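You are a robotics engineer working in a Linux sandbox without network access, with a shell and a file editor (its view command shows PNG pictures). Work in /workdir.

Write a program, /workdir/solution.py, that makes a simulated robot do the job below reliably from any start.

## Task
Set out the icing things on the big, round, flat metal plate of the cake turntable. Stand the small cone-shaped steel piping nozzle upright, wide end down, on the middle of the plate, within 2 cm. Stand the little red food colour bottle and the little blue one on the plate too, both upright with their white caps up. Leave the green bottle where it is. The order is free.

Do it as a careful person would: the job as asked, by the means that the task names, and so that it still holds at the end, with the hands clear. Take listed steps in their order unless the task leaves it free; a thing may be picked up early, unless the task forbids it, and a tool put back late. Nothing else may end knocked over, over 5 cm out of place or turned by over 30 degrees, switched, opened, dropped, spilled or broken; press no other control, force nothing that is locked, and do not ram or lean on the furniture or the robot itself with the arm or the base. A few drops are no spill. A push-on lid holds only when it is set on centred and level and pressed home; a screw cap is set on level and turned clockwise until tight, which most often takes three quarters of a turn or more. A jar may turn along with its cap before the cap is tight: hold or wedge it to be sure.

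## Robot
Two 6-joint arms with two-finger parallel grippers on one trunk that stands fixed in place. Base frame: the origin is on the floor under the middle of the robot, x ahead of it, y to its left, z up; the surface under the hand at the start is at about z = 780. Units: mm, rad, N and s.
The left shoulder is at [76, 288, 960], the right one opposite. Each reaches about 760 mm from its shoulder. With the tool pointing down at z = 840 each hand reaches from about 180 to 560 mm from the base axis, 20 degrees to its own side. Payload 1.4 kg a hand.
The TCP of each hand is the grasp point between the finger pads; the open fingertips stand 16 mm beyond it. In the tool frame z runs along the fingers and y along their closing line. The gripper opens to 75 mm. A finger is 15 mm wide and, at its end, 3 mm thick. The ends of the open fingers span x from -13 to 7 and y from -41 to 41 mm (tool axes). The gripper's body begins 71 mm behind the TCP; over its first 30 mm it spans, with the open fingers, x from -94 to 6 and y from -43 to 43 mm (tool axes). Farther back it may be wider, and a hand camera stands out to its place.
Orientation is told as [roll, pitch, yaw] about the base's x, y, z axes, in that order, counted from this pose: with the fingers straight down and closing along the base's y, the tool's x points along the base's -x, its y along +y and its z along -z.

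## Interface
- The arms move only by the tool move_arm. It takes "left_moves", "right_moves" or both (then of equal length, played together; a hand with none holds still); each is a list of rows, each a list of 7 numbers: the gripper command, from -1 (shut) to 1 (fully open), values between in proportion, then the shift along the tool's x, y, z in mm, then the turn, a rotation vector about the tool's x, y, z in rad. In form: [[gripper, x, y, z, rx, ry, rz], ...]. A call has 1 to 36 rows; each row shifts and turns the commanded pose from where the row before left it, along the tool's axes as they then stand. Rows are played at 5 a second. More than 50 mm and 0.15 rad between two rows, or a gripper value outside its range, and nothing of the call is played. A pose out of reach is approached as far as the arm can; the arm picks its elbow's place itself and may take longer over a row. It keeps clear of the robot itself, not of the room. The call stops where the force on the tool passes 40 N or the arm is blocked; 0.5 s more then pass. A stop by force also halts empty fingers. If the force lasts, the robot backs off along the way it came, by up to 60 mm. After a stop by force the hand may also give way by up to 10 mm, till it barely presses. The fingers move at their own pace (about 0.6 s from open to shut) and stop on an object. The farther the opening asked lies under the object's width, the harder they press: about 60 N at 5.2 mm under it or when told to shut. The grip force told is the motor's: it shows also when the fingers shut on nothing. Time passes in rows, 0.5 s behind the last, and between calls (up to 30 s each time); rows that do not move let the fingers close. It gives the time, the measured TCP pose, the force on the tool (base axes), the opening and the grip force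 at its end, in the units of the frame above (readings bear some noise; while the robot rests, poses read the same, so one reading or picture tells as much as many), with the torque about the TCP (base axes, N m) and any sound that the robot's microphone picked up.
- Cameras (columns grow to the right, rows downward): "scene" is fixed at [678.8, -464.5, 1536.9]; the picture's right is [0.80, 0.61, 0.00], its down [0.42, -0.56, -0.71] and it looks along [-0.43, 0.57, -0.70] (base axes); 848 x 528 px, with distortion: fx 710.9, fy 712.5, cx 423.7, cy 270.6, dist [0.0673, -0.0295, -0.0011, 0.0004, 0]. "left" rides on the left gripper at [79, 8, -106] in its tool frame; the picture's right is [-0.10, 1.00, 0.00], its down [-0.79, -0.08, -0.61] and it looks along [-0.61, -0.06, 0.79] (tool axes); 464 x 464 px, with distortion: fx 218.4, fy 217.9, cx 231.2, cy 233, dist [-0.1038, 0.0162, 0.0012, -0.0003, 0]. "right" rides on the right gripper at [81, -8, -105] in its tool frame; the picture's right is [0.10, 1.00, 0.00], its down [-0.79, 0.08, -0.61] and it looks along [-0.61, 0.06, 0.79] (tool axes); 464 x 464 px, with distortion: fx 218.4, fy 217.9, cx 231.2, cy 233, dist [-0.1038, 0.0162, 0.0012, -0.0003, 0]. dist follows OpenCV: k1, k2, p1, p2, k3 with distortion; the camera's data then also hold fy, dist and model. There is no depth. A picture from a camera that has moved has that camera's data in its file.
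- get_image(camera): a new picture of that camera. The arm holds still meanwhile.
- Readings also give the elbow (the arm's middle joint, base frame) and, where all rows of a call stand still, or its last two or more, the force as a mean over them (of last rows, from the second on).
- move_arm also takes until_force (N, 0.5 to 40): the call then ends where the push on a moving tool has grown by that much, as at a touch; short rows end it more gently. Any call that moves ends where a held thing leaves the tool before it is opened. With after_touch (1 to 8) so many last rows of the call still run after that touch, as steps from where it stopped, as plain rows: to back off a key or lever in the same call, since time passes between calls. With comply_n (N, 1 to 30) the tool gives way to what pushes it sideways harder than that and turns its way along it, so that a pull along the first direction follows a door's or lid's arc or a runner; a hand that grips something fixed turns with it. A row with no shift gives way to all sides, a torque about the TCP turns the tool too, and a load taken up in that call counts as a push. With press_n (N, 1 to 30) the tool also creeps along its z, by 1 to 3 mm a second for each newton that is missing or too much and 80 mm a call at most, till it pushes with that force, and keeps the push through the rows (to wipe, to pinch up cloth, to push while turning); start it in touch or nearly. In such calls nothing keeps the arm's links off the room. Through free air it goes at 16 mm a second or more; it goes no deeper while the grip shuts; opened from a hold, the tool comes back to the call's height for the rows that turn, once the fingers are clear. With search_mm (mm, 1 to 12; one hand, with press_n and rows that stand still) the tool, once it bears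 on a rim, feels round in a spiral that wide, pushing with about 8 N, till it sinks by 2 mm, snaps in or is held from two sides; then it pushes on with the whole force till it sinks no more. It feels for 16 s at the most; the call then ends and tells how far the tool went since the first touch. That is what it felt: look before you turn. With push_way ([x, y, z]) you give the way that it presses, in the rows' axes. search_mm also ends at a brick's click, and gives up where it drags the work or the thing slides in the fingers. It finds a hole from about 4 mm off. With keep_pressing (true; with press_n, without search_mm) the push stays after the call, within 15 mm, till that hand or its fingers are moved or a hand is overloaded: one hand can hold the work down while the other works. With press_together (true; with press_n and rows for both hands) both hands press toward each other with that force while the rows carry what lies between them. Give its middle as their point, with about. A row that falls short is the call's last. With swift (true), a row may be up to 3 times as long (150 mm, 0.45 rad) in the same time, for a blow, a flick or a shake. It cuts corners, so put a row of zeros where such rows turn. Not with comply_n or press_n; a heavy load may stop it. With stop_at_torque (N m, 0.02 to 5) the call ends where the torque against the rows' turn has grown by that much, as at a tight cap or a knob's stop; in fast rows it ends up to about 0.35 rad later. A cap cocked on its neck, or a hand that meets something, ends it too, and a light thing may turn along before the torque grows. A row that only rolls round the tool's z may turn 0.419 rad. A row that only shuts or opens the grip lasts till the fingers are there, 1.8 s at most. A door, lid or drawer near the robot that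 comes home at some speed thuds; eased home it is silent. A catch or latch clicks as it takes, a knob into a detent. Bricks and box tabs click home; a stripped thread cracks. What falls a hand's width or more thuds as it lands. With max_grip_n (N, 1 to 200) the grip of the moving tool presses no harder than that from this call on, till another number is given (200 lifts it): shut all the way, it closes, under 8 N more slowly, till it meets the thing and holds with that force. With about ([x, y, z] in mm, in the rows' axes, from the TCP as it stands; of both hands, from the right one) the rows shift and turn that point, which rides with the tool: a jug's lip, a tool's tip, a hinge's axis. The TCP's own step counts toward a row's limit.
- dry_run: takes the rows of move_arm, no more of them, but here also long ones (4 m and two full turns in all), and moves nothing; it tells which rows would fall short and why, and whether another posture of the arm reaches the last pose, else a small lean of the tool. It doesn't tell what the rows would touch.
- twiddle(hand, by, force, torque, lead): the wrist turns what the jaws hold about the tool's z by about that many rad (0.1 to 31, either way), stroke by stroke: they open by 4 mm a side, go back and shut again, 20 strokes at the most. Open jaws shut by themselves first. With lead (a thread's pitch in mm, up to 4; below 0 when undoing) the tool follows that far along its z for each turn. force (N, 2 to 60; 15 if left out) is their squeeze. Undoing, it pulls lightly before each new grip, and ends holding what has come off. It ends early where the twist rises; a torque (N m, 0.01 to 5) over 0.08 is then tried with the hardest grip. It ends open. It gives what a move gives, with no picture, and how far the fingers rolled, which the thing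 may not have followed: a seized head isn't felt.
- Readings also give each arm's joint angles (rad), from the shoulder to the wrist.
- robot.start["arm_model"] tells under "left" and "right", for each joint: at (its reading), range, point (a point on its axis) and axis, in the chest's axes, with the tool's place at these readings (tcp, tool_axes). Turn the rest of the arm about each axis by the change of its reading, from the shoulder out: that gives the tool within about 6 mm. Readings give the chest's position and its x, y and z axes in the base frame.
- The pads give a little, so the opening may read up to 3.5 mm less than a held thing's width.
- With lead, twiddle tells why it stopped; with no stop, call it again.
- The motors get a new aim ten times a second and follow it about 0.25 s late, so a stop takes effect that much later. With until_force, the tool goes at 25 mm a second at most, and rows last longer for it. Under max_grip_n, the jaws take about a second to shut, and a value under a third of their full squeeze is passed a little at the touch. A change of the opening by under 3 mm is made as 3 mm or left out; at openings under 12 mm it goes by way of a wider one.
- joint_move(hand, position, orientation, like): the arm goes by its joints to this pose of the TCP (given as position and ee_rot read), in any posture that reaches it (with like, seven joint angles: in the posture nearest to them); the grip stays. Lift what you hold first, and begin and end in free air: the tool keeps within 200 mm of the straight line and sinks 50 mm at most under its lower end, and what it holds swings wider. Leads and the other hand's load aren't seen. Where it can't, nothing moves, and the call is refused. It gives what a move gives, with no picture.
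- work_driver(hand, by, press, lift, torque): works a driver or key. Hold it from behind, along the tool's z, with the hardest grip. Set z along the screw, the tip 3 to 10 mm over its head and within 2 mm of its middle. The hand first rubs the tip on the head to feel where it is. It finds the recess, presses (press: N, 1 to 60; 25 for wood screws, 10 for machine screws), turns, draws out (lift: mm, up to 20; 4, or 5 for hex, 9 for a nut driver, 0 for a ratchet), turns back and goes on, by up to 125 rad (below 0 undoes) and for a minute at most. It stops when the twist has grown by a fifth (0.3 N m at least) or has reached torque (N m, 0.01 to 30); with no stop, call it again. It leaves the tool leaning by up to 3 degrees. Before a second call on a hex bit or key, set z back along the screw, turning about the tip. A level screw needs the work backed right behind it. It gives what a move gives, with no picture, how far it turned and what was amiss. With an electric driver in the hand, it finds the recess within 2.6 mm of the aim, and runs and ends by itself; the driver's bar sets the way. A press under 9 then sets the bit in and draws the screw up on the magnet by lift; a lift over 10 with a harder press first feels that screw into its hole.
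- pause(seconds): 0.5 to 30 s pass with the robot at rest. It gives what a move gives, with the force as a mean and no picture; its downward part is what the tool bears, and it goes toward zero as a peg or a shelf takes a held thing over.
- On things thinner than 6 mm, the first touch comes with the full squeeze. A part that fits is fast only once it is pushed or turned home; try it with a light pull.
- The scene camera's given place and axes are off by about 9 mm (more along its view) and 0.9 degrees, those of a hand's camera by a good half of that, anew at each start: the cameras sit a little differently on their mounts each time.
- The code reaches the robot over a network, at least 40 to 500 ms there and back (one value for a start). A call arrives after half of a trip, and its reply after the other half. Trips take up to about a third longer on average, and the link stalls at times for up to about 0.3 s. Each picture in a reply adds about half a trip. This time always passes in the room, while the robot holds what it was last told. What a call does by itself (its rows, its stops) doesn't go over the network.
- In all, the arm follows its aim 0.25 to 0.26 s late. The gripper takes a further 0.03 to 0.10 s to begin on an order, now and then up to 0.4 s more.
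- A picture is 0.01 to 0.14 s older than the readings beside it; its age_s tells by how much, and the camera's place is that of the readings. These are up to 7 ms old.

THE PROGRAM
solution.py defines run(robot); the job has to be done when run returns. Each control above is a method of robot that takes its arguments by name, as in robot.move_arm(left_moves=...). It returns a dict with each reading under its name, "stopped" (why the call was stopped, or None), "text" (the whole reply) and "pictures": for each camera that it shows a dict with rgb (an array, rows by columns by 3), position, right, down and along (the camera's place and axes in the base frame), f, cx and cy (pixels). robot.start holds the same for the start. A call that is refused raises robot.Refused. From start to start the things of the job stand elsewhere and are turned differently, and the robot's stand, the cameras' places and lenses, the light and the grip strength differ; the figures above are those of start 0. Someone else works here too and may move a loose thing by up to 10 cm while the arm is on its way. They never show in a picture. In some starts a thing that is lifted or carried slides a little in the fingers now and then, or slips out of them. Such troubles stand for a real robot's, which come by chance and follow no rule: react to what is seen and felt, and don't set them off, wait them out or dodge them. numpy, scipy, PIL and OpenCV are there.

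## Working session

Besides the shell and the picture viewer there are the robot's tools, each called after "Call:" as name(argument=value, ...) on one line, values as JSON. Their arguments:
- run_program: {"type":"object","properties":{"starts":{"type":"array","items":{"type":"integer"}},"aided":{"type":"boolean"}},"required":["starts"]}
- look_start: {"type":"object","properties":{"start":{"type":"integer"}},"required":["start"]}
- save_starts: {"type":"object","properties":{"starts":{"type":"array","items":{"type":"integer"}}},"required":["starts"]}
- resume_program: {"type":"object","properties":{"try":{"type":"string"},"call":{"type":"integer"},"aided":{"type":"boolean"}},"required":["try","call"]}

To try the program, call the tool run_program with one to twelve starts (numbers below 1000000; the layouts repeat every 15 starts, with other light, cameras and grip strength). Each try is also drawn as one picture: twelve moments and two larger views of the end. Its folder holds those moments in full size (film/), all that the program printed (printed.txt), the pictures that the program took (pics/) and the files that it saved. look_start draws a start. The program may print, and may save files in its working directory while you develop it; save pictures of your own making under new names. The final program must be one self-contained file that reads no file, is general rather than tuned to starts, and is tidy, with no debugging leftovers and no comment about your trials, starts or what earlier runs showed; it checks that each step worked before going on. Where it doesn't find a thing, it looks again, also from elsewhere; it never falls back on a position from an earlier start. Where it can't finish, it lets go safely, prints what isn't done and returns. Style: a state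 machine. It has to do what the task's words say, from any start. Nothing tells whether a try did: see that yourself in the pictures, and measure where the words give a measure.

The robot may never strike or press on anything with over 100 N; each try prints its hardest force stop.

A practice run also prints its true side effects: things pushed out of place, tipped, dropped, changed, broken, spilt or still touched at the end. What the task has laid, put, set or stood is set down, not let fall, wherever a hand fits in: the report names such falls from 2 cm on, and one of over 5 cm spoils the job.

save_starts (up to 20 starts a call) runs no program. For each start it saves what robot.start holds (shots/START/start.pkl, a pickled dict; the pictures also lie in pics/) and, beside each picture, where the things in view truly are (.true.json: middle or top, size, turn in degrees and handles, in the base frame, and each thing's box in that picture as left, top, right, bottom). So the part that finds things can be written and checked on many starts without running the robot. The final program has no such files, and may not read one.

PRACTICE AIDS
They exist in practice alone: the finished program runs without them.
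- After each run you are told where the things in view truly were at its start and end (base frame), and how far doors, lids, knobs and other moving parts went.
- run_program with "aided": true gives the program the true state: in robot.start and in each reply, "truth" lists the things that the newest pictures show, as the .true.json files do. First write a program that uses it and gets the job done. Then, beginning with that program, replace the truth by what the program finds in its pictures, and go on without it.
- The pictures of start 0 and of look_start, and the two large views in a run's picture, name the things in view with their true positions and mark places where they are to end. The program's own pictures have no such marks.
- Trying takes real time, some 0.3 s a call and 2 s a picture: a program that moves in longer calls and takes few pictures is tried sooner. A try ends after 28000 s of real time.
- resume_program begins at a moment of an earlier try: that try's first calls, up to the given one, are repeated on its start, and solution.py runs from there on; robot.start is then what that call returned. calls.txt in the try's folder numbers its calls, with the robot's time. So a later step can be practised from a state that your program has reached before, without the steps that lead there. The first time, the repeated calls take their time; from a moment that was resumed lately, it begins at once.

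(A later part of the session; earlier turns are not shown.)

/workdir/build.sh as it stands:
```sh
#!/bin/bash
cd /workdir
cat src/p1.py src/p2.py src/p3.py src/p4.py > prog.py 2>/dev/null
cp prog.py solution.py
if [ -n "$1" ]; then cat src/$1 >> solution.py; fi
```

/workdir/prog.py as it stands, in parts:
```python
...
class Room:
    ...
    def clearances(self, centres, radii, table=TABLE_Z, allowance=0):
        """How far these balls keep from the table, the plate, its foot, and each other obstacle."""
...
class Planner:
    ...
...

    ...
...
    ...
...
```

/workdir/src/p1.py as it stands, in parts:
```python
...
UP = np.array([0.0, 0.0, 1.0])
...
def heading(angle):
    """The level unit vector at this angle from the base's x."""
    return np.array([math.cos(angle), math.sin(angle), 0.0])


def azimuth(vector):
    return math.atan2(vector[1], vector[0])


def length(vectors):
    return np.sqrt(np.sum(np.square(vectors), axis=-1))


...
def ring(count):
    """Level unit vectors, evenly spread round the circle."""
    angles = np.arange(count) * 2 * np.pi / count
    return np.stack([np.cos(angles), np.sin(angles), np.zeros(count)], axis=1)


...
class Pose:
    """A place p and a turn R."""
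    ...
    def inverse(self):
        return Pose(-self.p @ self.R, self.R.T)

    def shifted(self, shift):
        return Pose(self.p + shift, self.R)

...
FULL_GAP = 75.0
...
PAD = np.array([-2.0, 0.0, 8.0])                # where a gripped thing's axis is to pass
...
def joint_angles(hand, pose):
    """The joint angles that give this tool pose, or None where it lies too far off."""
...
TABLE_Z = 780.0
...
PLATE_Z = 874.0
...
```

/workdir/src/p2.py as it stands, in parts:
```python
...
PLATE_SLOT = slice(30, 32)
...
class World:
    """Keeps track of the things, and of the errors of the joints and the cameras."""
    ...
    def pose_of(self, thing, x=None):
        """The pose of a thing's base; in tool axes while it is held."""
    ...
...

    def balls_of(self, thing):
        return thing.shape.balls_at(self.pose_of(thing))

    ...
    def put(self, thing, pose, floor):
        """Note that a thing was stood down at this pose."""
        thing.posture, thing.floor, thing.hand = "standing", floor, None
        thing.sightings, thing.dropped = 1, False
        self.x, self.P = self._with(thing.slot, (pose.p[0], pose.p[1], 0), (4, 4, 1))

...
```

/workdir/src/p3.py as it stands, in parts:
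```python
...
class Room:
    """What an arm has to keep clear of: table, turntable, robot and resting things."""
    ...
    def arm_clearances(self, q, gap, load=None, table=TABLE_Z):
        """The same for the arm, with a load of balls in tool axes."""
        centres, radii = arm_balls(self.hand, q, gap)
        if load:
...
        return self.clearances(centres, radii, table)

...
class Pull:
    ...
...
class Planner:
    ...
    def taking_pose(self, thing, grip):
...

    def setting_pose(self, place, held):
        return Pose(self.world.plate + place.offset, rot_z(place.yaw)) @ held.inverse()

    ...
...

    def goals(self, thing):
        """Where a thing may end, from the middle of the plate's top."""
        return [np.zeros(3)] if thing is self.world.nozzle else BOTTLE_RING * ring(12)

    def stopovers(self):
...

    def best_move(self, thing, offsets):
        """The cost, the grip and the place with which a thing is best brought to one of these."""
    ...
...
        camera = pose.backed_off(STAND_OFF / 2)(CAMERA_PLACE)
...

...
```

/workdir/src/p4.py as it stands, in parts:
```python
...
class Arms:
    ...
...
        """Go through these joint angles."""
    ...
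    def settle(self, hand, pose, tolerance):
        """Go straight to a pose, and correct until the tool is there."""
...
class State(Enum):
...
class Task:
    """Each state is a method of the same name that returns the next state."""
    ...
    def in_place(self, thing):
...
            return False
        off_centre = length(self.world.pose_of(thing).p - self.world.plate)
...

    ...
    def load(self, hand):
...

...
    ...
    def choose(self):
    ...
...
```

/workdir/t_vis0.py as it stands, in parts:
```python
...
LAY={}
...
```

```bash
        """The same for the arm, with a load of balls in tool axes."""
        centres, radii = arm_balls(self.hand, q, gap)
        if load:
            centres = np.r_[centres, tool_pose(self.hand, q)(load[0])]
            radii = np.r_[radii, load[1]]
        return self.clearances(centres, radii, table)

    def slack(self, q):
        """How far each joint is from the end of its range; the elbow's ends at full stretch."""
        return np.minimum(q - self.errors - JOINT_LOW, JOINT_HIGH - q + self.errors)

    def reach(self, pose, slack):
        """The joint angles for a tool pose, or None where they would leave less slack."""
        q = joint_angles(self.hand, pose)
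        return None if q is None or self.slack(q).min() < slack else q

    def cost(self, pose, gap, least=4):
        """How awkward and how tight it is to have the tool at this pose."""
        q = self.reach(pose, 0.05 if least else 0.01)
        if q is None:
            return math.inf
        clearances = self.clearances(*arm_balls(self.hand, q, gap), allowance=TIP_ALLOWANCE)
        if clearances.min() < least:
            return math.inf
        tightness = np.exp(-clearances / 7)
        return (3 * tightness[0] + 10 * tightness[1:].sum()
                + 3 * np.exp(-self.slack(q) / WANTED_SLACK).sum()
                + 0.15 * q[5] ** 2 + 0.5 * (q[4] - math.pi / 2) ** 2
                + 6 * sum(pose.distance(shunned) < 20 for shunned in self.shunned))

    def way_in_cost(self, pose, opening):
        """Of coming up to a pose with open fingers, or of leaving it."""
        return max(self.cost(pose.backed_off(way), opening) for way in np.linspace(0, STAND_OFF, 3))

    def moved(self, q, shift):
        """Joint angles with the tool shifted; it leans outward where the arm is at its end."""
        pose, swing = tool_pose(self.hand, q), rot_z(-SIDES[self.hand] * q[0])
        for lean in np.arange(0, 0.8, 0.04):
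            moved = self.reach(Pose(pose.p + shift, swing @ rot_y(-lean) @ swing.T @ pose.R), 0.02)
            if moved is not None:
                return moved
        return None

    def ladder(self, q, gap, load):
        """Joint angles that lead up step by step, and round the plate's rim if it is in the way."""
        rungs, clearances = [q], self.arm_clearances(q, gap, load)
        while len(rungs) < 18:
            out = heading(azimuth(tool_pose(self.hand, rungs[-1]).p - self.plate))
            shifts = 15 * UP, 8 * UP + 10 * out, 10 * out
            for margin, shift in itertools.product((14, 9, 5), shifts):
                rung = self.moved(rungs[-1], shift)
                if rung is not None:
                    there = self.arm_clearances(rung, gap, load)
                    if np.all(there > np.minimum(margin, clearances - 0.5)):
                        break
            else:
                break
            rungs.append(rung)
            clearances = there
        return rungs

    def levelled(self, way):
        """The same way with the tool turned so that its load doesn't swing over, or None."""
        poses, levelled = [tool_pose(self.hand, q) for q in way], way[:1]
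        ups = np.linspace(UP @ poses[0].R, UP @ poses[-1].R, len(way))
        for pose, up in zip(poses[1:], ups[1:]):
            turn = Rotation.align_vectors([UP], [pose.R @ up])[0].as_matrix()
            q = self.reach(Pose(pose.p, turn @ pose.R), 0.01)
            if q is None or length(q - levelled[-1]) > 0.4:
                return None
            levelled.append(q)
        return levelled

    def route(self, start, goal, gap, load=None):
        """Two lists of joint angles to go through: up and across above all things, then down."""
        def is_clear(q):
            return self.arm_clearances(q, gap, load, table=OVER_THINGS_Z).min() > margin

        up, down = self.ladder(start, gap, load), self.ladder(goal, gap, load)
        step = 18 if load else 26
        for margin, detour in itertools.product((24, 12), ([], [parked(self.hand)])):
            ends = [[k for k, q in enumerate(rungs) if is_clear(q)][::2] for rungs in (up, down)]
            for i, j in sorted(itertools.product(*ends), key=sum):
                vias = [up[i], *detour, down[j]]
                plain = vias[:1] + [q for a, b in zip(vias, vias[1:])
                                    for q in between(self.hand, a, b, step, 0.09)]
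                for across in (load and self.levelled(plain), plain):
                    if across and all(map(is_clear, across)):
                        return (up[:i] + across)[1:], down[:j][::-1]
        return None


# ---------------------------------------------------------------- planning

PITCHES = np.arange(-0.8, 1.21, 0.1)
LYING_PITCHES = (-0.6, -0.52, -0.44, -0.34, 0.55, 0.65, 0.73, 0.8)
YAWS = np.arange(60) * 2 * np.pi / 60
STAND_OFF = 45.0                        # from where the hand comes in along its fingers
OVER_PLACE = 20.0                       # from where a thing is lowered
OVER_FLOOR = 3.0                        # of the fingertips at a lying thing, before they touch down
BOTTLE_RING = 68.0
SIGHT = np.array([-0.42, 0.0, 0.91])    # past the fingers, from the camera, in tool axes


@dataclass
class Grip:
    hand: str
    held: Pose          # of the thing's base, in tool axes
    width: float
    opening: float
    spin: float = 0.0   # of the hand round the thing's axis, when it takes it

    def tool_at(self, pose):
        """The tool's pose for taking a thing that has this pose."""
        return pose @ Pose((0, 0, 0), rot_z(self.spin)) @ self.held.inverse()


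@dataclass
class Place:
    offset: np.ndarray  # from the middle of the plate's top
    yaw: float


@dataclass
class Pull:
    """Of a lying thing along its floor: first the shift, then the turn about its middle."""
    shift: np.ndarray
    turn: float

    def poses(self, start, middle):
        """The tool's poses on the way."""
        shifted = start.shifted(self.shift)
        pivot = Pose(middle + self.shift)
        turns = np.linspace(0, self.turn, 2 + int(abs(self.turn) / 0.15))[1:]
        return start.steps_to(shifted, 15, 1) + [
            pivot @ Pose((0, 0, 0), rot_z(turn)) @ pivot.inverse() @ shifted for turn in turns]


def lying_hold(shape, height, yaw, pitch):
    """A lying thing's pose in the axes of a tool that has come down on it at this height."""
    axes = tool_axes(yaw, pitch)
    corners = TIP_CORNERS @ axes.T
    place = (height, 0, OVER_FLOOR) - np.r_[corners.mean(axis=0)[:2], corners[:, 2].min()]
    return Pose(place, axes).inverse() @ shape.lying_pose(np.zeros(3), 0)


class Planner:
    def __init__(self, world):
        self.world = world
        self.table_from = math.inf      # the least x at which the table is known to be

    def taking_pose(self, thing, grip):
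        return grip.tool_at(self.world.pose_of(thing))

    def setting_pose(self, place, held):
        return Pose(self.world.plate + place.offset, rot_z(place.yaw)) @ held.inverse()

    def first_lift(self, thing):
        """How far a thing may be lifted straight up."""
        centres, radii = self.world.balls_of(thing)
        near_rim = length(centres[:, :2] - self.world.plate[:2]) < PLATE_RADIUS + radii + 6
        if thing.floor == PLATE_Z or not near_rim.any():
            return 14
        return min(14, (PLATE_UNDERSIDE_Z - np.max((centres[:, 2] + radii)[near_rim])) * 0.6)

    def note_table(self):
        """The table reaches at least as near as the foot and the things that stand on it."""
        standing = [self.world.pose_of(thing).p[0] for thing in self.world.resting()
                    if thing.posture == "standing" and thing.sightings > 1]
        self.table_from = min(self.table_from, self.world.plate[0] - FOOT_RADIUS, *standing)

    def goals(self, thing):
        """Where a thing may end, from the middle of the plate's top."""
        return [np.zeros(3)] if thing is self.world.nozzle else BOTTLE_RING * ring(12)

    def stopovers(self):
        """Where a thing may be stood to be taken anew: near the plate's rim, or on the table."""
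        on_table = 210 * ring(12) + (TABLE_Z - PLATE_Z) * UP
        return [*(96 * ring(12)), *(spot for spot in on_table
                                    if self.table_from - self.world.plate[0] < spot[0] < 50)]

    def best_move(self, thing, offsets):
        """The cost, the grip and the place with which a thing is best brought to one of these."""
        best = math.inf, None, None
        takings = [self._best_taking(thing, *hold) for hold in self._holds(thing)]
        for taking, grip in sorted(takings, key=lambda option: option[0]):
            if taking + 2 >= best[0]:
                break
            setting, place = self.best_place(thing, grip, offsets, best[0] - taking)
            if place and self._has_routes(thing, grip, place):
                best = taking + setting, grip, place
        return best

    def best_place(self, thing, grip, offsets, bound=math.inf):
        """The cost and the place, among these, where a thing in this grip is best stood down."""
        best, emptied = (bound, None), Room(self.world, grip.hand, without=thing)
        for offset in offsets:
            stood = thing.shape.balls_at(Pose(self.world.plate + offset))
            apart = emptied.clearances(*stood)[3:].min()
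            if apart < 25:
                continue
            room = Room(self.world, grip.hand, without=thing, extra=[stood])
            for yaw in YAWS[::2]:
                pose = self.setting_pose(Place(offset, yaw), grip.held)
                if 20 / apart + room.cost(pose, grip.opening) < best[0]:
                    cost = 20 / apart + max(room.way_in_cost(pose, grip.opening),
                                            emptied.cost(pose.shifted(OVER_PLACE * UP), grip.width))
                    if cost < best[0]:
                        best = cost, Place(offset, yaw)
        return best

    @staticmethod
    def _holds(thing):
        """The ways in which a thing may sit in a hand: how little each is liked, the grip,
        and the openings and spins that it may be taken with."""
        shape = thing.shape
        if thing.posture == "standing":
            for hand, (height, dislike, openings), pitch in itertools.product(
                    SIDES, shape.grips, PITCHES):
                axes = tool_axes(0, pitch)
                held = Pose(height * UP - axes @ PAD, axes).inverse()
                grip = Grip(hand, held, shape.width_at(height - PAD[2]), openings[0])
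                yield dislike + (pitch - 0.35) ** 2, grip, openings, YAWS
            return
        openings = shape.grips[0][2]
        for hand, height, pitch in itertools.product(SIDES, shape.lying_grips, LYING_PITCHES):
            spin = math.pi * (pitch > 0)    # so that the fingers point at the base
            held = lying_hold(shape, height, spin, pitch) @ Pose((0, 0, 0), rot_z(spin))
            yield 0, Grip(hand, held, shape.width_at(height - 5), openings[0], spin), openings, [spin]

    def _best_taking(self, thing, dislike, hold, openings, spins):
        """The cost and the grip with which a thing is best taken into this hold."""
        best, room = (math.inf, None), Room(self.world, hold.hand)
        for opening in openings:
            for spin in spins:
                grip = replace(hold, opening=opening, spin=spin)
                pose = self.taking_pose(thing, grip)
                if room.cost(pose, opening) < best[0]:
                    cost = room.way_in_cost(pose, opening) + 4 * self._unseen(thing, pose)
                    if cost < best[0]:
                        best = cost, grip
            if best[0] < 4:
                break
        return best[0] + dislike, best[1]

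    def _unseen(self, thing, pose):
        """The share of a thing that is hidden from a hand that comes up to this pose."""
        camera = pose.backed_off(STAND_OFF / 2)(CAMERA_PLACE)
        return self.world.hidden(thing, self.world.balls_of(thing)[0], camera).mean()

    def _can_come_up(self, thing, grip):
        before = joint_angles(grip.hand, self.taking_pose(thing, grip).backed_off(STAND_OFF))
        return Room(self.world, grip.hand).route(parked(grip.hand), before, grip.opening)

    def _has_routes(self, thing, grip, place):
        lifted, over = (joint_angles(grip.hand, pose) for pose in (
            self.taking_pose(thing, grip).shifted(self.first_lift(thing) * UP),
            self.setting_pose(place, grip.held).shifted(OVER_PLACE * UP)))
        return (lifted is not None and self._can_come_up(thing, grip)
                and Room(self.world, grip.hand, without=thing).route(
                    lifted, over, grip.width, thing.shape.balls_at(grip.held)))

    def best_pull(self, thing):
        """The grip and the pull that bring a lying thing to where it can be stood up."""
        middle, (centres, radii) = self.world.middle_of(thing), self.world.balls_of(thing)
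        options = [(taking + pulling, grip, pull) for (taking, grip), (pulling, pull)
                   in itertools.product(self._straddles(thing)[:16], self._pulls(thing)[:300])]
        for _, grip, pull in sorted(options, key=lambda option: option[0]):
            room, start = Room(self.world, grip.hand, without=thing), self.taking_pose(thing, grip)
            load = start.inverse()(centres)
            least = np.minimum(room.clearances(centres, radii)[2:] - 1, 10)
            poses = pull.poses(start, middle)
            if (room.way_in_cost(poses[-1], grip.opening) < 20
                    and all(room.cost(pose, grip.opening) < math.inf
                            and np.all(room.clearances(pose(load), radii)[2:] > least)
                            for pose in poses)
                    and self._can_come_up(thing, grip)):
                return grip, pull
        return None, None

    def _straddles(self, thing):
        """Grips that get a lying thing between the fingers, also askew, the best first."""
        options = []
        for hand in SIDES:
            room = Room(self.world, hand)
            for share, yaw, pitch, opening in grid((0.3, 0.5, 0.8), YAWS[::2],
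                                                   (-0.6, -0.45, -0.2, 0.1, 0.4), (40, 56, 75)):
                held = lying_hold(thing.shape, share * thing.shape.height, yaw, pitch)
                grip = Grip(hand, held, 0, opening)
                pose = self.taking_pose(thing, grip)
                if room.cost(pose, opening) < math.inf:
                    cost = room.way_in_cost(pose, opening) + 2 * self._unseen(thing, pose)
                    options.append((cost + 5 * abs(math.sin(yaw)) + 3 * abs(share - 0.4), grip))
        return sorted(options, key=lambda option: option[0])

    def _pulls(self, thing):
        """Pulls into the open, with how well the thing can be stood up after each, the best first."""
        rooms = {hand: Room(self.world, hand, without=thing) for hand in SIDES}
        settings = [(self.best_place(thing, grip, self.stopovers())[0], grip)
                    for _, grip, _, _ in self._holds(thing)]
        middle, options = self.world.middle_of(thing), []
        for shift in np.r_[np.zeros((1, 3)), 45 * ring(8), 90 * ring(12), 140 * ring(12)]:
            off_centre = length((middle + shift - self.world.plate)[:2])
            if (off_centre > 70 if thing.floor == PLATE_Z else off_centre < 175
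                    or middle[0] + shift[0] < min(middle[0], self.table_from)):
                continue
            for turn in np.arange(-6, 7) * np.pi / 6:
                pull = Pull(shift, turn)
                pose = pull.poses(self.world.pose_of(thing), middle)[-1]
                cost = min((setting + rooms[grip.hand].cost(grip.tool_at(pose), grip.opening)
                            for setting, grip in settings if setting < 30), default=math.inf)
                if cost < 30 or length(shift) > 50:
                    options.append((min(cost, 30) + length(shift) / 60 + abs(turn), pull))
        return sorted(options, key=lambda option: option[0])

    def viewpoints(self, target, thing):
        """Hands and joint angles for a clear look at a thing at this point, the best first."""
        options = []
        for hand in SIDES:
            room = Room(self.world, hand)
            for yaw, pitch, distance in grid(YAWS[::4], (-0.2, 0.1, 0.4, 0.7), (230, 290, 370)):
                axes = tool_axes(yaw, pitch)
                pose = Pose(target - axes @ (CAMERA_PLACE + distance * SIGHT), axes)
                cost, offset = room.cost(pose, FULL_GAP, least=30), pose.p - self.world.plate
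                if cost == math.inf or offset[0] > 150 or length(offset[:2]) > 380:
                    continue
                q, around = joint_angles(hand, pose), target + 15 * ring(6)
                if room.arm_clearances(q, FULL_GAP, table=OVER_THINGS_Z).min() > 30:
                    hidden = self.world.hidden(thing, around, pose(CAMERA_PLACE)).mean()
                    if hidden < 0.6:
                        cost += 10 * hidden + distance / 200 + (pitch - 0.3) ** 2
                        options.append((cost, hand, q))
        return sorted(options, key=lambda option: option[0])
E
python3 - <<'E'
p=open('/workdir/src/p2.py').read()
p=p.replace('''    def balls_of(self, thing):''','''    def middle_of(self, thing):
        return self.pose_of(thing)(thing.shape.height / 2 * UP)

    def balls_of(self, thing):''')
open('/workdir/src/p2.py','w').write(p)
p=open('/workdir/src/p4.py').read()
a=p.index('# ---------------------------------------------------------------- the job')
p=p[:a]
p=p.replace("GRIP_FORCE = 20\n","GRIP_FORCE, PULL_FORCE = 20, 10\n")
p=p.replace('''        self.openings = dict.fromkeys(SIDES, FULL_GAP)
''','''        self.openings = dict.fromkeys(SIDES, FULL_GAP)
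        self.last_moved = "left"
''')
p=p.replace('''            if self.reading["stopped"]:
                self.aims[hand] = read_joints(self.reading, hand)
                return self.reading["stopped"]
''','''            self.last_moved = hand
            stopped = self.reading["stopped"] or next(
                (key for key in self.reading if "out of reach" in key), None)
            if stopped:
                self.aims[hand] = read_joints(self.reading, hand)
                return stopped
''')
p=p.replace('''        """Run through true joint angles, aiming each joint as far ahead as its friction holds it back."""''','''        """Run through true joint angles, each aimed as far ahead as friction holds it back."""''')
p=p.replace("def _run(self, hand, path, **options):","def _run(self, hand, path):").replace("return self._play(hand, aims[1:], **options)","return self._play(hand, aims[1:])")
p=p.replace('''    def set_fingers(self, hand, opening):
        self.openings[hand] = opening
        self._play(hand, [self.aims[hand]] * 2, max_grip_n=GRIP_FORCE)''','''    def set_fingers(self, hand, opening, force=GRIP_FORCE):
        self.openings[hand] = opening
        self._play(hand, [self.aims[hand]] * 2, max_grip_n=force)''')
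p=p.replace("def follow(self, hand, vias, step=28):","def follow(self, hand, vias):").replace("path += between(hand, path[-1], q, step, 0.1)","path += between(hand, path[-1], q, 30, 0.11)")
p=p.replace("def slide(self, hand, pose, step=8, **options):","def slide(self, hand, pose, step=8):").replace("return self._run(hand, np.array(path), **options)","return self._run(hand, np.array(path))")
p=p.rstrip()+'''

    def touch_down(self, hand, pose):
        """Sink to a pose at which the tool is due to touch, and on till it sinks no more."""
        for depth in (2, 5, 5, 5):
            before = self.tool(hand).p[2]
            stopped = self.slide(hand, pose.shifted(-depth * UP), step=3)
            after = self.tool(hand).p[2]
            if stopped or after < pose.p[2] - 3 or (depth > 2 and after > before - 1):
                break
        self.relax(hand)


# ---------------------------------------------------------------- the job

MOST_STEPS = 220
MOST_SEARCHES = 14      # looks in a row for things that aren't found


class State(Enum):
    SURVEY = auto()     # look until it is known where the things are
    CHOOSE = auto()     # pick the next thing, and plan its move
    APPROACH = auto()   # bring the open hand before it
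    ALIGN = auto()      # get it between the fingers, by sight
    GRASP = auto()
    CARRY = auto()
    SET_DOWN = auto()
    RELEASE = auto()
    PULL = auto()       # draw a lying thing to where it can be stood up
    CHECK = auto()      # look over the finished work
    RECOVER = auto()    # after a slip, a miss or a stop
    LET_GO = auto()     # lay down what can't be brought to any place
    FINISH = auto()
    DONE = auto()


class Task:
    """Each state is a method of the same name that returns the next state."""

    def __init__(self, robot):
        self.robot, self.world = robot, World(robot.start)
        self.arms, self.planner = Arms(robot, self.world), Planner(self.world)
        self.wanted = [self.world.nozzle, self.world.red, self.world.blue]
        self.thing = self.grip = self.way = None    # the move in hand; way is a Place or a Pull
        self.felt_gap = 0
        self.setbacks = 0                           # in this move
        self.viewpoints = []                        # tool poses looked from since the last move
        self.checked = False

    def run(self):
        for camera in ("scene", *SIDES):
            self.world.update(View(camera, self.robot.start["pictures"][camera], self.robot.start))
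        state, steps = State.SURVEY, 0
        while state is not State.DONE:
            steps += 1
            if steps > MOST_STEPS:
                state = State.LET_GO if self.holder() else State.FINISH
            try:
                state = getattr(self, state.name.lower())()
            except (Blocked, self.robot.Refused) as trouble:
                print(f"{state.name}: {trouble}")
                state = State.RECOVER

    # ---- helpers

    def in_place(self, thing):
        if thing.posture != "standing" or thing.floor != PLATE_Z or thing.dropped:
            return False
        off_centre = length(self.world.pose_of(thing).p - self.world.plate)
        return off_centre < 12 if thing is self.world.nozzle else 35 < off_centre < 80

    def holder(self):
        """The hand that is thought to hold the thing, if any."""
        return self.thing and self.thing.hand

    def load(self, hand):
        return self.world.balls_of(self.thing) if hand == self.holder() else None

    def still_held(self):
        """Feel whether the thing is there, and whether it has slid."""
        gap = self.arms.gap(self.grip.hand)
        if gap < 4:
            return False
        if gap < self.felt_gap - 1.5:
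            print(f"the {self.thing.name} has slid in the fingers")
            self.world.feel(self.thing, gap)
            self.felt_gap = gap
        return True

    def taking_pose(self):
        return self.planner.taking_pose(self.thing, self.grip)

    def setting_pose(self):
        return self.planner.setting_pose(self.way, self.world.pose_of(self.thing))

    def route(self, hand, goal):
        gap = max(self.arms.gap(hand), self.arms.openings[hand])
        room = Room(self.world, hand)
        route = goal is not None and room.route(self.arms.joints(hand), goal, gap, self.load(hand))
        if not route:
            raise Blocked("no clear way")
        return route

    def travel(self, hand, goal):
        across, down = self.route(hand, goal)
        self.arms.follow(hand, across + down)

    def park(self, hand):
        if length(self.arms.joints(hand) - parked(hand)) > 0.2:
            self.travel(hand, parked(hand))

    def inspect(self, target, thing):
        """Look at a point from a new place near by, and tell which things showed."""
        def dislike(option):
            cost, hand, q = option
            pose = tool_pose(hand, q)
            return (cost + 1.5 * (hand != self.arms.last_moved)
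                    + 5 * sum(pose.distance(earlier) < 60 for earlier in self.viewpoints))

        for _, hand, q in sorted(self.planner.viewpoints(target, thing), key=dislike)[:6]:
            self.park(OTHER_HAND[hand])
            if Room(self.world, hand).route(self.arms.joints(hand), q, FULL_GAP):
                self.viewpoints.append(tool_pose(hand, q))
                self.travel(hand, q)
                return self.arms.look(hand)
        self.viewpoints.append(Pose(target))
        return self.arms.look("scene")

    def peek(self, hand):
        """Look round the plate's rim at a thing that it hides."""
        room, out = Room(self.world, hand), self.world.middle_of(self.thing) - self.world.plate
        for distance in (100, 70, 40):
            q = room.moved(self.arms.joints(hand), distance * heading(azimuth(out)))
            if q is not None and room.route(self.arms.joints(hand), q, FULL_GAP):
                self.travel(hand, q)
                self.arms.look(hand)
                return

    def watch(self, hand):
        """Look again until the thing is seen to stay where it is."""
        for _ in range(4):
            if self.thing not in self.arms.look(hand) or self.thing.sightings > 1:
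                return

    def plan_holds(self, planned, limit):
        """Whether the thing is still about where it was, with room for the hand."""
        if not self.thing.sightings or planned.distance(self.taking_pose()) > limit:
            return False
        room = Room(self.world, self.grip.hand)
        return room.cost(self.taking_pose(), self.grip.opening, least=0) < math.inf

    def withdraw(self, hand):
        """Open the fingers and draw them back the way they came in."""
        self.arms.set_fingers(hand, self.grip.opening)
        self.arms.settle(hand, self.arms.tool(hand).backed_off(STAND_OFF), 4)

    # ---- states

    def survey(self):
        world = self.world
        if not world.plate_known:
            for hand in SIDES:
                self.park(hand)
            for camera in ("scene", *SIDES):
                self.arms.look(camera)
            return State.SURVEY if world.plate_known else State.FINISH
        doubtful = [thing for thing in self.wanted if thing.sightings < 2]
        if not doubtful or len(self.viewpoints) >= MOST_SEARCHES:
            return State.CHOOSE
        thing = max(doubtful, key=lambda thing: thing.posture is not None)
        if thing.posture:
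            sightings = thing.sightings
            if thing not in self.inspect(world.middle_of(thing), thing):
                thing.sightings = sightings
                world.doubt(thing)
        else:
            thing.may_lie |= len(self.viewpoints) > MOST_SEARCHES / 2
            self.inspect(world.likeliest_spot(thing), thing)
        return State.SURVEY

    def choose(self):
        todo = [thing for thing in self.wanted if not self.in_place(thing)]
        if not todo:
            return State.FINISH if self.checked else State.CHECK
        self.planner.note_table()
        for self.thing, self.grip, self.way in self.plans([t for t in todo if t.sightings]):
            if self.grip:
                self.setbacks, self.checked = 0, False
                return State.APPROACH
        return State.FINISH

    def plans(self, things):
        """Moves straight to a goal come first, then those to a stopover, then pulls."""
        for thing in things:
            yield thing, *self.planner.best_move(thing, self.planner.goals(thing))[1:]
        for thing in things:
            yield thing, *self.planner.best_move(thing, self.planner.stopovers())[1:]
        for thing in things:
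            if thing.posture == "lying":
                yield thing, *self.planner.best_pull(thing)

    def approach(self):
        hand, thing, planned = self.grip.hand, self.thing, self.taking_pose()
        self.park(OTHER_HAND[hand])
        self.arms.openings[hand] = FULL_GAP
        across, _ = self.route(hand, joint_angles(hand, planned.backed_off(STAND_OFF)))
        self.arms.follow(hand, across)
        self.viewpoints = []
        if thing not in self.arms.look(hand) and thing.sightings:
            self.peek(hand)
        if not self.plan_holds(planned, 15):
            self.watch(hand)
            return State.SURVEY
        self.arms.openings[hand] = self.grip.opening
        self.travel(hand, joint_angles(hand, self.taking_pose().backed_off(STAND_OFF)))
        return State.ALIGN

    def align(self):
        hand = self.grip.hand
        for way, tolerance in ((STAND_OFF, 3), (0, 1.8), (0, 1.8), (0, 1.8)):
            planned = self.taking_pose()
            if way == 0 and self.arms.miss(hand, planned) > 20:
                self.arms.settle(hand, planned.backed_off(20), 3)
            self.arms.settle(hand, planned.backed_off(way), tolerance)
            self.arms.look(hand)
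            if not self.plan_holds(planned, 10):
                self.arms.settle(hand, planned.backed_off(STAND_OFF), 4)
                self.watch(hand)
                return State.SURVEY
            if way == 0 and self.arms.miss(hand, self.taking_pose()) < 2.5:
                break
        self.thing.may_lie = True
        if self.thing.posture == "lying":
            self.arms.touch_down(hand, self.taking_pose().shifted(-OVER_FLOOR * UP))
        return State.PULL if isinstance(self.way, Pull) else State.GRASP

    def grasp(self):
        hand, thing = self.grip.hand, self.thing
        self.arms.set_fingers(hand, 0)
        self.felt_gap = self.arms.gap(hand)
        if abs(self.felt_gap - self.grip.width) > 6.5:
            raise Blocked(f"missed the {thing.name}")
        lift = self.planner.first_lift(thing)
        self.world.hold(thing, hand, self.arms.tool(hand))
        self.arms.settle(hand, self.arms.tool(hand).shifted(lift * UP), min(3, lift / 3))
        return State.CARRY if self.still_held() else State.RECOVER

    def carry(self):
        hand, over = self.grip.hand, self.setting_pose().shifted(OVER_PLACE * UP)
        across, down = self.route(hand, joint_angles(hand, over))
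        self.arms.follow(hand, across)
        if self.still_held() and down:
            self.arms.follow(hand, down[:-1] + [
                joint_angles(hand, over.shifted(self.setting_pose().p - over.p + OVER_PLACE * UP))])
        return State.SET_DOWN if self.still_held() else State.RECOVER

    def set_down(self):
        hand = self.grip.hand
        self.arms.look(hand)
        if Room(self.world, hand).cost(self.setting_pose(), self.grip.opening, least=0) == math.inf:
            raise Blocked(f"no room to stand the {self.thing.name} as it sits in the fingers")
        self.arms.settle(hand, self.setting_pose().shifted(10 * UP), 3)
        if not self.still_held():
            return State.RECOVER
        self.arms.touch_down(hand, self.setting_pose())
        return State.RELEASE if self.still_held() else State.RECOVER

    def release(self):
        hand, thing = self.grip.hand, self.thing
        pose = self.arms.tool(hand) @ self.world.pose_of(thing)
        self.world.put(thing, pose, PLATE_Z + self.way.offset[2])
        self.withdraw(hand)
        self.arms.look(hand)
        return State.SURVEY

    def pull(self):
        hand, thing, middle = self.grip.hand, self.thing, self.world.middle_of(self.thing)
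        poses = self.way.poses(self.taking_pose().shifted(3 * UP), middle)
        path = [joint_angles(hand, pose) for pose in poses]
        if any(q is None for q in path):
            raise Blocked("out of reach")
        self.world.lose(thing, middle + self.way.shift / 2)
        self.arms.set_fingers(hand, 0, PULL_FORCE)
        self.arms.follow(hand, path)
        self.arms.touch_down(hand, poses[-1].shifted(-4 * UP))
        self.withdraw(hand)
        self.watch(hand)
        return State.SURVEY

    def check(self):
        """Have each thing seen once more, with the hand well away from it."""
        for thing in self.wanted:
            thing.sightings = min(thing.sightings, 1)
        self.checked, self.viewpoints = True, []
        self.inspect(self.world.plate + 20 * UP, self.world.nozzle)
        return State.SURVEY

    def recover(self):
        hand, thing = self.arms.last_moved, self.thing
        self.setbacks += 1
        if self.holder() and self.still_held():
            self.world.shunned += [self.arms.tool(hand), self.setting_pose()]
            grip = replace(self.grip, held=self.world.pose_of(thing))
            for offsets in (self.planner.goals(thing), self.planner.stopovers()):
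                _, place = self.planner.best_place(thing, grip, offsets)
                if place and self.setbacks < 4:
                    self.way = place
                    return State.CARRY
            return State.LET_GO
        if self.holder():
            print(f"the {thing.name} has slipped out of the fingers")
            thing.dropped = True
            self.world.lose(thing, self.arms.tool(hand).p)
            self.arms.set_fingers(hand, self.grip.opening)
        else:
            self.world.shunned.append(self.arms.tool(hand))
            if self.grip and hand == self.grip.hand:
                self.give_way(hand)
        self.arms.look(hand)
        self.arms.look("scene")
        return State.SURVEY

    def give_way(self, hand):
        """Shun the grip that failed, draw the hand back, and take nothing for granted."""
        if self.thing.posture:
            self.world.shunned.append(self.taking_pose())
            self.thing.sightings, self.thing.may_lie = 0, True
        if self.setbacks < 3:
            self.withdraw(hand)

    def let_go(self):
        hand, thing = self.grip.hand, self.thing
        room, q = Room(self.world, hand), self.arms.joints(hand)
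        while (lower := room.moved(q, -3 * UP)) is not None:
            if room.arm_clearances(lower, self.felt_gap, self.load(hand)).min() < -2:
                break
            q = lower
        with suppress(Blocked, self.robot.Refused):
            self.arms.follow(hand, [q])
        thing.dropped = True
        self.world.lose(thing, self.arms.tool(hand).p)
        self.withdraw(hand)
        return State.SURVEY

    def finish(self):
        for hand in SIDES:
            with suppress(Blocked, self.robot.Refused):
                self.park(hand)
        for thing in self.wanted:
            if not self.in_place(thing):
                print(f"not done: the {thing.name} hasn't been stood in its place")
        return State.DONE


def run(robot):
    Task(robot).run()
'''
open('/workdir/src/p4.py','w').write(p)
E
./build.sh; cat t_plan.py; head -c 700 t_vis0.py
```

```text
import sys,time,pickle
from t_vis0 import *
st=pickle.load(open('shots/0/start.pkl','rb'))
def make(L):
    w=World(st); w.plate_known=True; w.x[PLATE_SLOT]=L['plate']
    for th,k in zip(w.things,('red','blue','green','nozzle')):
        w.put(th,Pose(np.r_[L[k],TABLE_Z]),TABLE_Z)
    return w
def desc(w,pl,th,c,g,p):
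    if g is None: return f'{th.name[:6]} NONE'
    pose=pl.taking_pose(th,g); pitch=math.atan2(g.held.R[0,2],g.held.R[2,2])+math.pi; pitch=(pitch+math.pi)%(2*math.pi)-math.pi
    r=Room(w,g.hand); q=joint_angles(g.hand,pose); cl=r.arm_clearances(q,g.opening)
    q2=joint_angles(g.hand,pl.setting_pose(p,g.held))
    return f'{th.name[:6]} c{c:.1f} {g.hand:5} h{g.held.inverse()(PAD)[2]:.0f} op{g.opening} pitch {pitch:.2f} yaw {np.degrees(g.spin):.0f} clr {cl[[0,1,3]].round()} {cl[6:].min():.0f} slack {r.slack(q).min():.2f} -> {p.offset.round()} yaw {np.degrees(p.yaw):.0f} slack {r.slack(q2).min():.2f}'
if __name__=='__main__':
  for s in map(int,sys.argv[1:]):
    w=make(LAY[s]); pl=Planner(w)
    for th in (w.nozzle,w.red,w.blue):
        t=time.time(); c,g,p=pl.best_move(th,pl.goals(th))
        if g is None: print('   relay'); c,g,p=pl.best_move(th,pl.stopovers())
        o=desc(w,pl,th,c,g,p)
        if g:
            t1=time.time()
            pose=pl.taking_pose(th,g); r=Room(w,g.hand)
            r1=r.route(parked(g.hand),joint_angles(g.hand,pose.backed_off(STAND_OFF)),g.opening)
            r=Room(w,g.hand,without=th)
            r2=r.route(joint_angles(g.hand,pose.shifted(pl.first_lift(th)*UP)),joint_angles(g.hand,pl.setting_pose(p,g.held).shifted(20*UP)),g.width,th.shape.balls_at(g.held))
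            o+=f' routes {r1 and len(r1)} {r2 and len(r2)} t {t1-t:.1f} {time.time()-t1:.1f}'
            w.put(th,Pose(w.plate+p.offset),PLATE_Z+p.offset[2])
        print(s,o,flush=True)
import sys,pickle,glob,time,json
from prog import *
np.set_printoptions(suppress=True,linewidth=170,precision=2)
LAY={}
for s in range(15):
    T=json.load(open(f'shots/{s}/pics/000_scene.true.json'))['things']
    pl=[t['centre'] for t in T if t['name']=='cake turntable plate']; pl=pl[0] if pl else [623,100,868]
    b=[t['centre'] for t in T if t['name']=='food colour bottle']
    LAY[s]=dict(plate=np.array(pl[:2]),nozzle=np.array([t['centre'] for t in T if t['name']=='piping nozzle'][0][:2]),red=np.array(b[0][:2]),blue=np.array(b[1][:2]),green=np.array(pl[:2])+[180,-240])
def hole(w,view,x):
    th=w.nozzle
    px=w._pixels(view,th,np.r_[[[0,0,42.5]],ring(8)*.9+42.5*UP,np.array([24,28,32])
```

```bash
cd /workdir; python3 - <<'E'
p=open('/workdir/src/p4.py').read()
p=p.replace('''        self.arms.follow(hand, across)
        if self.still_held() and down:
            self.arms.follow(hand, down[:-1] + [
                joint_angles(hand, over.shifted(self.setting_pose().p - over.p + OVER_PLACE * UP))])
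        return State.SET_DOWN if self.still_held() else State.RECOVER
''','''        self.arms.follow(hand, across + down[:-2])
        if not self.still_held():
            return State.RECOVER
        self.arms.settle(hand, self.setting_pose().shifted(OVER_PLACE * UP), 4)
        return State.SET_DOWN if self.still_held() else State.RECOVER
''')
p=p.replace("        self.arms.openings[hand] = FULL_GAP\n","")
p=p.replace('''        todo = [thing for thing in self.wanted if not self.in_place(thing)]
        if not todo:
            return State.FINISH if self.checked else State.CHECK
        self.planner.note_table()
        for self.thing, self.grip, self.way in self.plans([t for t in todo if t.sightings]):
            if self.grip:
                self.setbacks, self.checked = 0, False
                return State.APPROACH
        return State.FINISH
''','''        self.planner.note_table()
        todo = [thing for thing in self.wanted if thing.sightings and not self.in_place(thing)]
        for thing, grip, way in self.plans(todo if self.moves < MOST_MOVES else []):
            if grip:
                self.thing, self.grip, self.way = thing, grip, way
                self.moves, self.setbacks, self.checked = self.moves + 1, 0, False
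                return State.APPROACH
        return State.FINISH if self.checked else State.CHECK
''')
p=p.replace('''MOST_STEPS = 220
''','''MOST_STEPS = 250
MOST_MOVES = 20
MOST_SETBACKS = 8       # within one move
''')
p=p.replace("        self.setbacks = 0                           # in this move\n","        self.moves = self.setbacks = 0\n")
p=p.replace("if steps > MOST_STEPS:","if steps > MOST_STEPS or self.setbacks > MOST_SETBACKS:")
p=p.replace("self.planner.best_move(thing, self.planner.stopovers())","self.planner.best_move(thing, self.planner.stopovers(thing))").replace("self.planner.goals(thing), self.planner.stopovers())","self.planner.goals(thing), self.planner.stopovers(thing))")
p=p.replace("poses[-1].shifted(-4 * UP)","poses[-1].shifted(-2 * OVER_FLOOR * UP)").replace("self.taking_pose().shifted(3 * UP)","self.taking_pose().shifted(OVER_FLOOR * UP)")
open('/workdir/src/p4.py','w').write(p)
p=open('/workdir/src/p3.py').read()
p=p.replace('''    def stopovers(self):
        """Where a thing may be stood to be taken anew: near the plate's rim, or on the table."""
        on_table = 210 * ring(12) + (TABLE_Z - PLATE_Z) * UP
        return [*(96 * ring(12)), *(spot for spot in on_table
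                                    if self.table_from - self.world.plate[0] < spot[0] < 50)]
''','''    def stopovers(self, thing):
        """Where else a thing may be stood to be taken anew: near the rim, or on the table."""
        plate, spots = self.world.plate, 210 * ring(12) + (TABLE_Z - PLATE_Z) * UP
        spots = np.r_[96 * ring(12), spots[(spots[:, 0] > self.table_from - plate[0])
                                           & (spots[:, 0] < 50)]]
        if thing.posture != "standing":
            return spots
        return spots[length(plate + spots - self.world.pose_of(thing).p) > 40]
''').replace("self.stopovers())","self.stopovers(thing))")
open('/workdir/src/p3.py','w').write(p)
E
./build.sh; cat > t_plan.py <<'E'
import sys,time,pickle
from t_vis0 import *
st=pickle.load(open('shots/0/start.pkl','rb'))
def make(L,shift=(0,0)):
    w=World(st); w.plate_known=True; w.x[PLATE_SLOT]=L['plate']+shift
    for th,k in zip(w.things,('red','blue','green','nozzle')):
        w.put(th,Pose(np.r_[L[k]+shift,TABLE_Z]),TABLE_Z); th.sightings=3
    return w
def desc(w,pl,th,g,p):
    pose=pl.taking_pose(th,g); pitch=math.atan2(g.held.R[0,2],g.held.R[2,2])%(2*math.pi)-math.pi
    if isinstance(p,Pull): return f'{th.name[:3]} PULL {g.hand[0]} op{g.opening:.0f} {p.shift[:2].round()} {np.degrees(p.turn):.0f}'
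    r=Room(w,g.hand); q=joint_angles(g.hand,pose); cl=r.arm_clearances(q,g.opening)
    return f'{th.name[:3]} {g.hand[0]} h{g.held.inverse()(PAD)[2]:.0f} op{g.opening} p{pitch:.1f} clr{cl[1:].min():.0f} u{pl._unseen(th,pose):.1f}'+('' if any(length(p.offset-o)<1 for o in pl.goals(th)) else f' RELAY{p.offset.round()}')
def solve(w,most=8):
    t=Task.__new__(Task); t.world=w; t.planner=pl=Planner(w); t.wanted=[w.nozzle,w.red,w.blue]; t.moves=0; t.checked=True; out=[]
    while len(out)<most and t.choose() is State.APPROACH:
        th=t.thing; out.append(desc(w,pl,th,t.grip,t.way)); t.checked=True
        if isinstance(t.way,Pull):
            P=t.way.poses(w.pose_of(th),w.middle_of(th))[-1]; w.x[th.slot]=(*P.p[:2],azimuth(P.R[:,2]))
        else: w.put(th,Pose(w.plate+t.way.offset),PLATE_Z+t.way.offset[2])
    return out,all(map(t.in_place,t.wanted))
if __name__=='__main__':
  shift=np.array([float(sys.argv[1]),0])
  for s in map(int,sys.argv[2:]):
    t0=time.time(); out,ok=solve(make(LAY[s],shift)); print(s,'ok' if ok else 'FAIL',f'{time.time()-t0:.0f}s',' | '.join(out),flush=True)
E
export OMP_NUM_THREADS=1 OPENBLAS_NUM_THREADS=1; (python3 t_plan.py 0 0 1 2 3 4 5 6 7 > v/a.txt 2>&1 &  python3 t_plan.py 0 8 9 10 11 12 13 14 > v/b.txt 2>&1; wait); cat v/a.txt v/b.txt
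```

```text
0 ok 8s pip l h16 op50 p0.8 clr13 u0.0 | red l h28 op56 p0.3 clr15 u0.0 | blu r h28 op56 p-0.7 clr15 u0.0
1 ok 7s pip r h16 op50 p-0.6 clr13 u1.0 | red r h28 op56 p0.3 clr15 u0.0 | blu r h28 op56 p0.8 clr15 u0.0
2 ok 10s pip l h16 op50 p0.8 clr13 u0.0 | red r h28 op56 p0.6 clr15 u0.0 | blu l h28 op56 p0.7 clr15 u0.0
3 ok 8s pip l h16 op50 p0.7 clr14 u0.0 | red l h28 op56 p0.4 clr15 u0.0 | blu r h28 op56 p0.8 clr15 u0.0
4 ok 7s pip l h16 op50 p-0.2 clr14 u0.0 | red l h28 op56 p-0.8 clr15 u0.0 | blu l h28 op56 p0.7 clr15 u0.0
5 ok 9s pip l h16 op50 p0.2 clr14 u0.0 | red l h28 op56 p0.3 clr15 u0.0 | blu r h28 op56 p0.7 clr15 u0.0
6 ok 7s pip l h16 op50 p-0.6 clr13 u0.0 | red r h28 op56 p0.8 clr15 u0.0 | blu r h61 op44 p1.1 clr12 u0.0
7 ok 5s pip l h16 op50 p0.7 clr14 u0.0 | red r h28 op56 p0.8 clr15 u0.0 | blu r h28 op56 p0.9 clr15 u0.0
8 ok 6s pip l h16 op50 p0.8 clr13 u0.0 | red l h28 op56 p0.7 clr15 u0.0 | blu r h28 op56 p0.9 clr15 u0.0
9 ok 9s pip l h16 op50 p-0.6 clr13 u0.0 | red l h28 op56 p0.5 clr15 u0.0 | blu r h28 op56 p0.6 clr15 u0.0
10 ok 8s pip r h16 op50 p0.8 clr13 u0.0 | red l h28 op56 p0.5 clr15 u0.0 | blu r h28 op56 p0.6 clr15 u0.0
11 ok 7s pip l h16 op50 p0.6 clr14 u0.0 | red l h28 op56 p0.5 clr15 u0.0 | blu r h61 op44 p1.1 clr8 u0.0
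12 ok 9s pip l h16 op50 p-0.5 clr13 u0.0 | red r h28 op56 p0.6 clr15 u0.0 | blu l h28 op56 p0.6 clr15 u0.0
13 ok 7s pip l h16 op50 p0.8 clr13 u0.0 | red l h28 op56 p0.3 clr15 u0.0 | blu r h28 op56 p0.9 clr15 u0.0
14 ok 9s pip l h16 op50 p-0.3 clr7 u1.0 | red l h28 op56 p0.0 clr16 u0.0 | blu r h28 op56 p0.5 clr15 u0.0
```

```bash
cd /workdir; cat > t_lieplan.py <<'E'
from t_plan import *
import t_plan
rng=np.random.default_rng(int(sys.argv[1])); n=0; good=0
while n<int(sys.argv[2]):
    s=int(rng.integers(15)); w=make(LAY[s]); k=int(rng.integers(3)); order=[w.nozzle,w.red,w.blue]; th=order[k]
    Planner(w)
    for t,o in list(zip(order,[(0,0,0),(-34,59,0),(-34,-59,0)])):
        if t is not th: 
            if order.index(t)<k: w.put(t,Pose(w.plate+o),PLATE_Z); t.sightings=3
    p0=w.pose_of(th).p; mode=rng.integers(3); ang=rng.uniform(0,2*np.pi)
    if mode==0: spot=p0+rng.uniform(20,70)*heading(rng.uniform(0,7)); fl=TABLE_Z
    elif mode==1: spot=w.plate+rng.uniform(0,115)*heading(rng.uniform(0,7)); fl=PLATE_Z
    else: spot=w.plate+rng.uniform(105,220)*heading(rng.uniform(1.2,5.1)); fl=TABLE_Z
    if spot[0]<min(p0[0],w.plate[0]-130)-20: continue
    th.posture,th.floor='lying',fl; w.x[th.slot]=(*(spot-th.shape.height/2*heading(ang))[:2],ang)
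    if Room(w,'left',without=th).clearances(*w.balls_of(th))[2:].min()<0: continue
    n+=1; t0=time.time()
    t=Task.__new__(Task); t.world=w; t.planner=pl=Planner(w); t.wanted=[th]; t.moves=0; t.checked=True; out=[]
    pl.table_from=p0[0]
    rel=spot-w.plate
    while len(out)<6 and t.choose() is State.APPROACH:
        out.append(desc(w,pl,th,t.grip,t.way)[4:]); t.checked=True
        if isinstance(t.way,Pull):
            P=t.way.poses(w.pose_of(th),w.middle_of(th))[-1]; w.x[th.slot]=(*P.p[:2],azimuth(P.R[:,2]))
        else: w.put(th,Pose(w.plate+t.way.offset),PLATE_Z+t.way.offset[2]); th.sightings=3
    ok=t.in_place(th); good+=ok
    print(s,th.name[:3],'ok' if ok else 'FAIL',f'{time.time()-t0:.0f}s z{fl:.0f} r{length(rel[:2]):.0f}@{np.degrees(azimuth(rel)):.0f} a{np.degrees(ang):.0f}:',' | '.join(o.replace('  ',' ') for o in out),flush=True)
print(good,n)
E
export OMP_NUM_THREADS=1 OPENBLAS_NUM_THREADS=1; (timeout 550 python3 t_lieplan.py 1 20 > v/a.txt 2>&1 &  timeout 550 python3 t_lieplan.py 2 20 > v/b.txt 2>&1; wait); cat v/a.txt v/b.txt | sed 's/ u0.0//g; s/op[0-9]* //g; s/\.\]/]/g; s/  */ /g'
```

```text
14 blu ok 1s z874 r47@-140 a298: r h39 p1.1 clr3
1 pip ok 0s z780 r143@-115 a194: l h23 p1.1 clr11
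13 pip ok 4s z874 r32@-165 a270: PULL l [0. 0] -30 | l h23 p1.1 clr3
13 pip ok 4s z780 r164@95 a349: PULL l [-121. 70] 0 | l h21 p1.4 clr13 RELAY[48. 83. 0] | l h16 p0.4 clr6
2 red ok 3s z874 r70@8 a280: PULL l [-32. 32] -30 | r h29 p-0.8 clr3
6 pip FAIL 3s z780 r112@-148 a165: 
7 blu FAIL 1s z780 r135@-104 a213: 
8 red FAIL 2s z780 r122@-108 a271: 
7 pip FAIL 2s z780 r127@-112 a283: 
5 pip ok 6s z874 r99@-8 a308: PULL l [-78. 45] 0 | PULL l [-78. -45] -60 | l h22 p1.2 clr3
1 pip ok 2s z874 r1@-101 a99: l h22 p-0.9 clr3 RELAY[ 0. 96. 0] | l h16 p0.6 clr5
4 pip ok 4s z780 r201@83 a76: PULL l [0. 0] 30 | l h23 p1.1 clr13
11 blu ok 2s z780 r148@140 a59: PULL l [ 0. 45] 30 | l h39 p1.1 clr15
2 red ok 4s z874 r73@153 a38: PULL r [ -0. -45] 60 | l h39 p-0.8 clr3
0 blu ok 1s z874 r100@-106 a155: l h39 p-0.8 clr3
9 pip ok 0s z780 r168@113 a123: l h23 p1.1 clr13
11 blu FAIL 2s z780 r251@-44 a92: 
3 blu ok 2s z780 r120@153 a251: PULL l [ 0. 140] 0 | l h38 p-0.9 clr15
1 red ok 0s z874 r67@-23 a164: l h29 p-0.8 clr3
9 blu ok 0s z780 r157@151 a131: l h39 p-0.8 clr12
15 20
12 pip ok 6s z780 r163@-175 a293: PULL r [ -0. -90] -30 | l h22 p1.3 clr13 RELAY[48. 83. 0] | l h16 p0.3 clr6
4 blu ok 3s z780 r111@130 a68: PULL l [ 0. 90] 0 | l h38 p1.1 clr15
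3 red ok 0s z780 r292@-151 a54: l h28 p1.2 clr15
8 blu FAIL 1s z874 r111@-86 a228: 
5 red ok 1s z780 r247@-130 a125: r h28 p1.2 clr15
8 blu FAIL 1s z780 r128@-94 a38: 
8 red FAIL 2s z780 r155@-92 a310: 
8 red FAIL 2s z874 r57@-82 a299: 
7 red ok 0s z780 r208@-105 a164: l h39 p-0.8 clr15
14 red ok 5s z780 r205@-144 a62: PULL r [ -0. -45] 30 | l h29 p-0.8 clr15
0 red ok 1s z874 r58@16 a223: l h29 p-0.8 clr3
12 blu ok 0s z780 r189@-83 a222: r h39 p-0.8 clr15
8 red ok 3s z780 r281@-124 a248: r h39 p-0.8 clr15 RELAY[-182. -105. -94] | l h28 p0.6 clr15
11 pip ok 4s z874 r1@119 a282: PULL l [-45. 0] -30 | r h22 p-0.9 clr3 RELAY[-48. -83. 0] | l h16 p0.6 clr5
13 red ok 0s z780 r212@-126 a298: r h38 p1.1 clr15
14 pip ok 0s z780 r176@133 a109: l h23 p1.1 clr13
6 blu FAIL 18s z780 r112@115 a346: PULL l [ 0. 140] 0 | PULL l [0. 0] 0 | PULL l [0. 0] 0 | PULL l [0. 0] 0 | PULL l [0. 0] 0 | PULL l [0. 0] 0
14 red FAIL 3s z780 r126@171 a23: 
11 pip ok 4s z780 r205@-114 a325: PULL r [0. 0] -30 | r h23 p1.1 clr13
3 pip ok 3s z780 r115@126 a221: PULL l [-90. 0] 0 | l h23 p1.1 clr13
14 20
```

```bash
cd /workdir; cat > t_lie2.py <<'E'
from t_plan import *
cases=[(6,0,780,112,-148,165),(7,2,780,135,-104,213),(8,1,780,122,-108,271),(7,0,780,127,-112,283),(11,2,780,251,-44,92),(8,2,874,111,-86,228),(8,2,780,128,-94,38),(8,1,780,155,-92,310),(8,1,874,57,-82,299),(14,1,780,126,171,23)]
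for s,k,fl,r,az,a in cases:
    w=make(LAY[s]); order=[w.nozzle,w.red,w.blue]; th=order[k]; p0=w.pose_of(th).p
    for t,o in list(zip(order,[(0,0,0),(-34,59,0),(-34,-59,0)]))[:k]: w.put(t,Pose(w.plate+o),PLATE_Z)
    spot=w.plate+r*heading(np.radians(az)); ang=np.radians(a)
    th.posture,th.floor='lying',fl; w.x[th.slot]=(*(spot-th.shape.height/2*heading(ang))[:2],ang)
    pl=Planner(w); pl.table_from=p0[0]
    S=pl._straddles(th); P=pl._pulls(th)
    print(s,th.name[:3],spot[:2].round(),'plate',w.plate[:2],'straddles',len(S),[(round(c),g.hand[0]) for c,g in S[:3] if c<99],'pulls',len(P),[round(c) for c,_ in P[:300:60]],[bool(pl._can_come_up(th,g)) for c,g in S[:4] if c<99])
E
python3 t_lie2.py
```

```text
6 pip [385.  91.] plate [480. 150.] straddles 4 [(12, 'r'), (13, 'r'), (14, 'r')] pulls 39 [7] [True, True, True, True]
7 blu [590. -31.] plate [623. 100.] straddles 0 [] pulls 80 [7, 34] []
8 red [605. -16.] plate [643. 100.] straddles 0 [] pulls 130 [4, 33, 35] []
7 pip [575. -18.] plate [623. 100.] straddles 0 [] pulls 156 [5, 13, 34] []
11 blu [751. -84.] plate [570.  90.] straddles 0 [] pulls 182 [32, 33, 34, 35] []
8 blu [651. -11.] plate [643. 100.] straddles 0 [] pulls 67 [7, 35] []
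8 blu [634. -28.] plate [643. 100.] straddles 0 [] pulls 91 [12, 34] []
8 red [638. -55.] plate [643. 100.] straddles 0 [] pulls 190 [5, 32, 34, 35] []
8 red [651.  44.] plate [643. 100.] straddles 0 [] pulls 51 [6] []
14 red [314. 120.] plate [438. 100.] straddles 14 [(9, 'r'), (10, 'r'), (10, 'r')] pulls 13 [5] [True, True, True, True]
```

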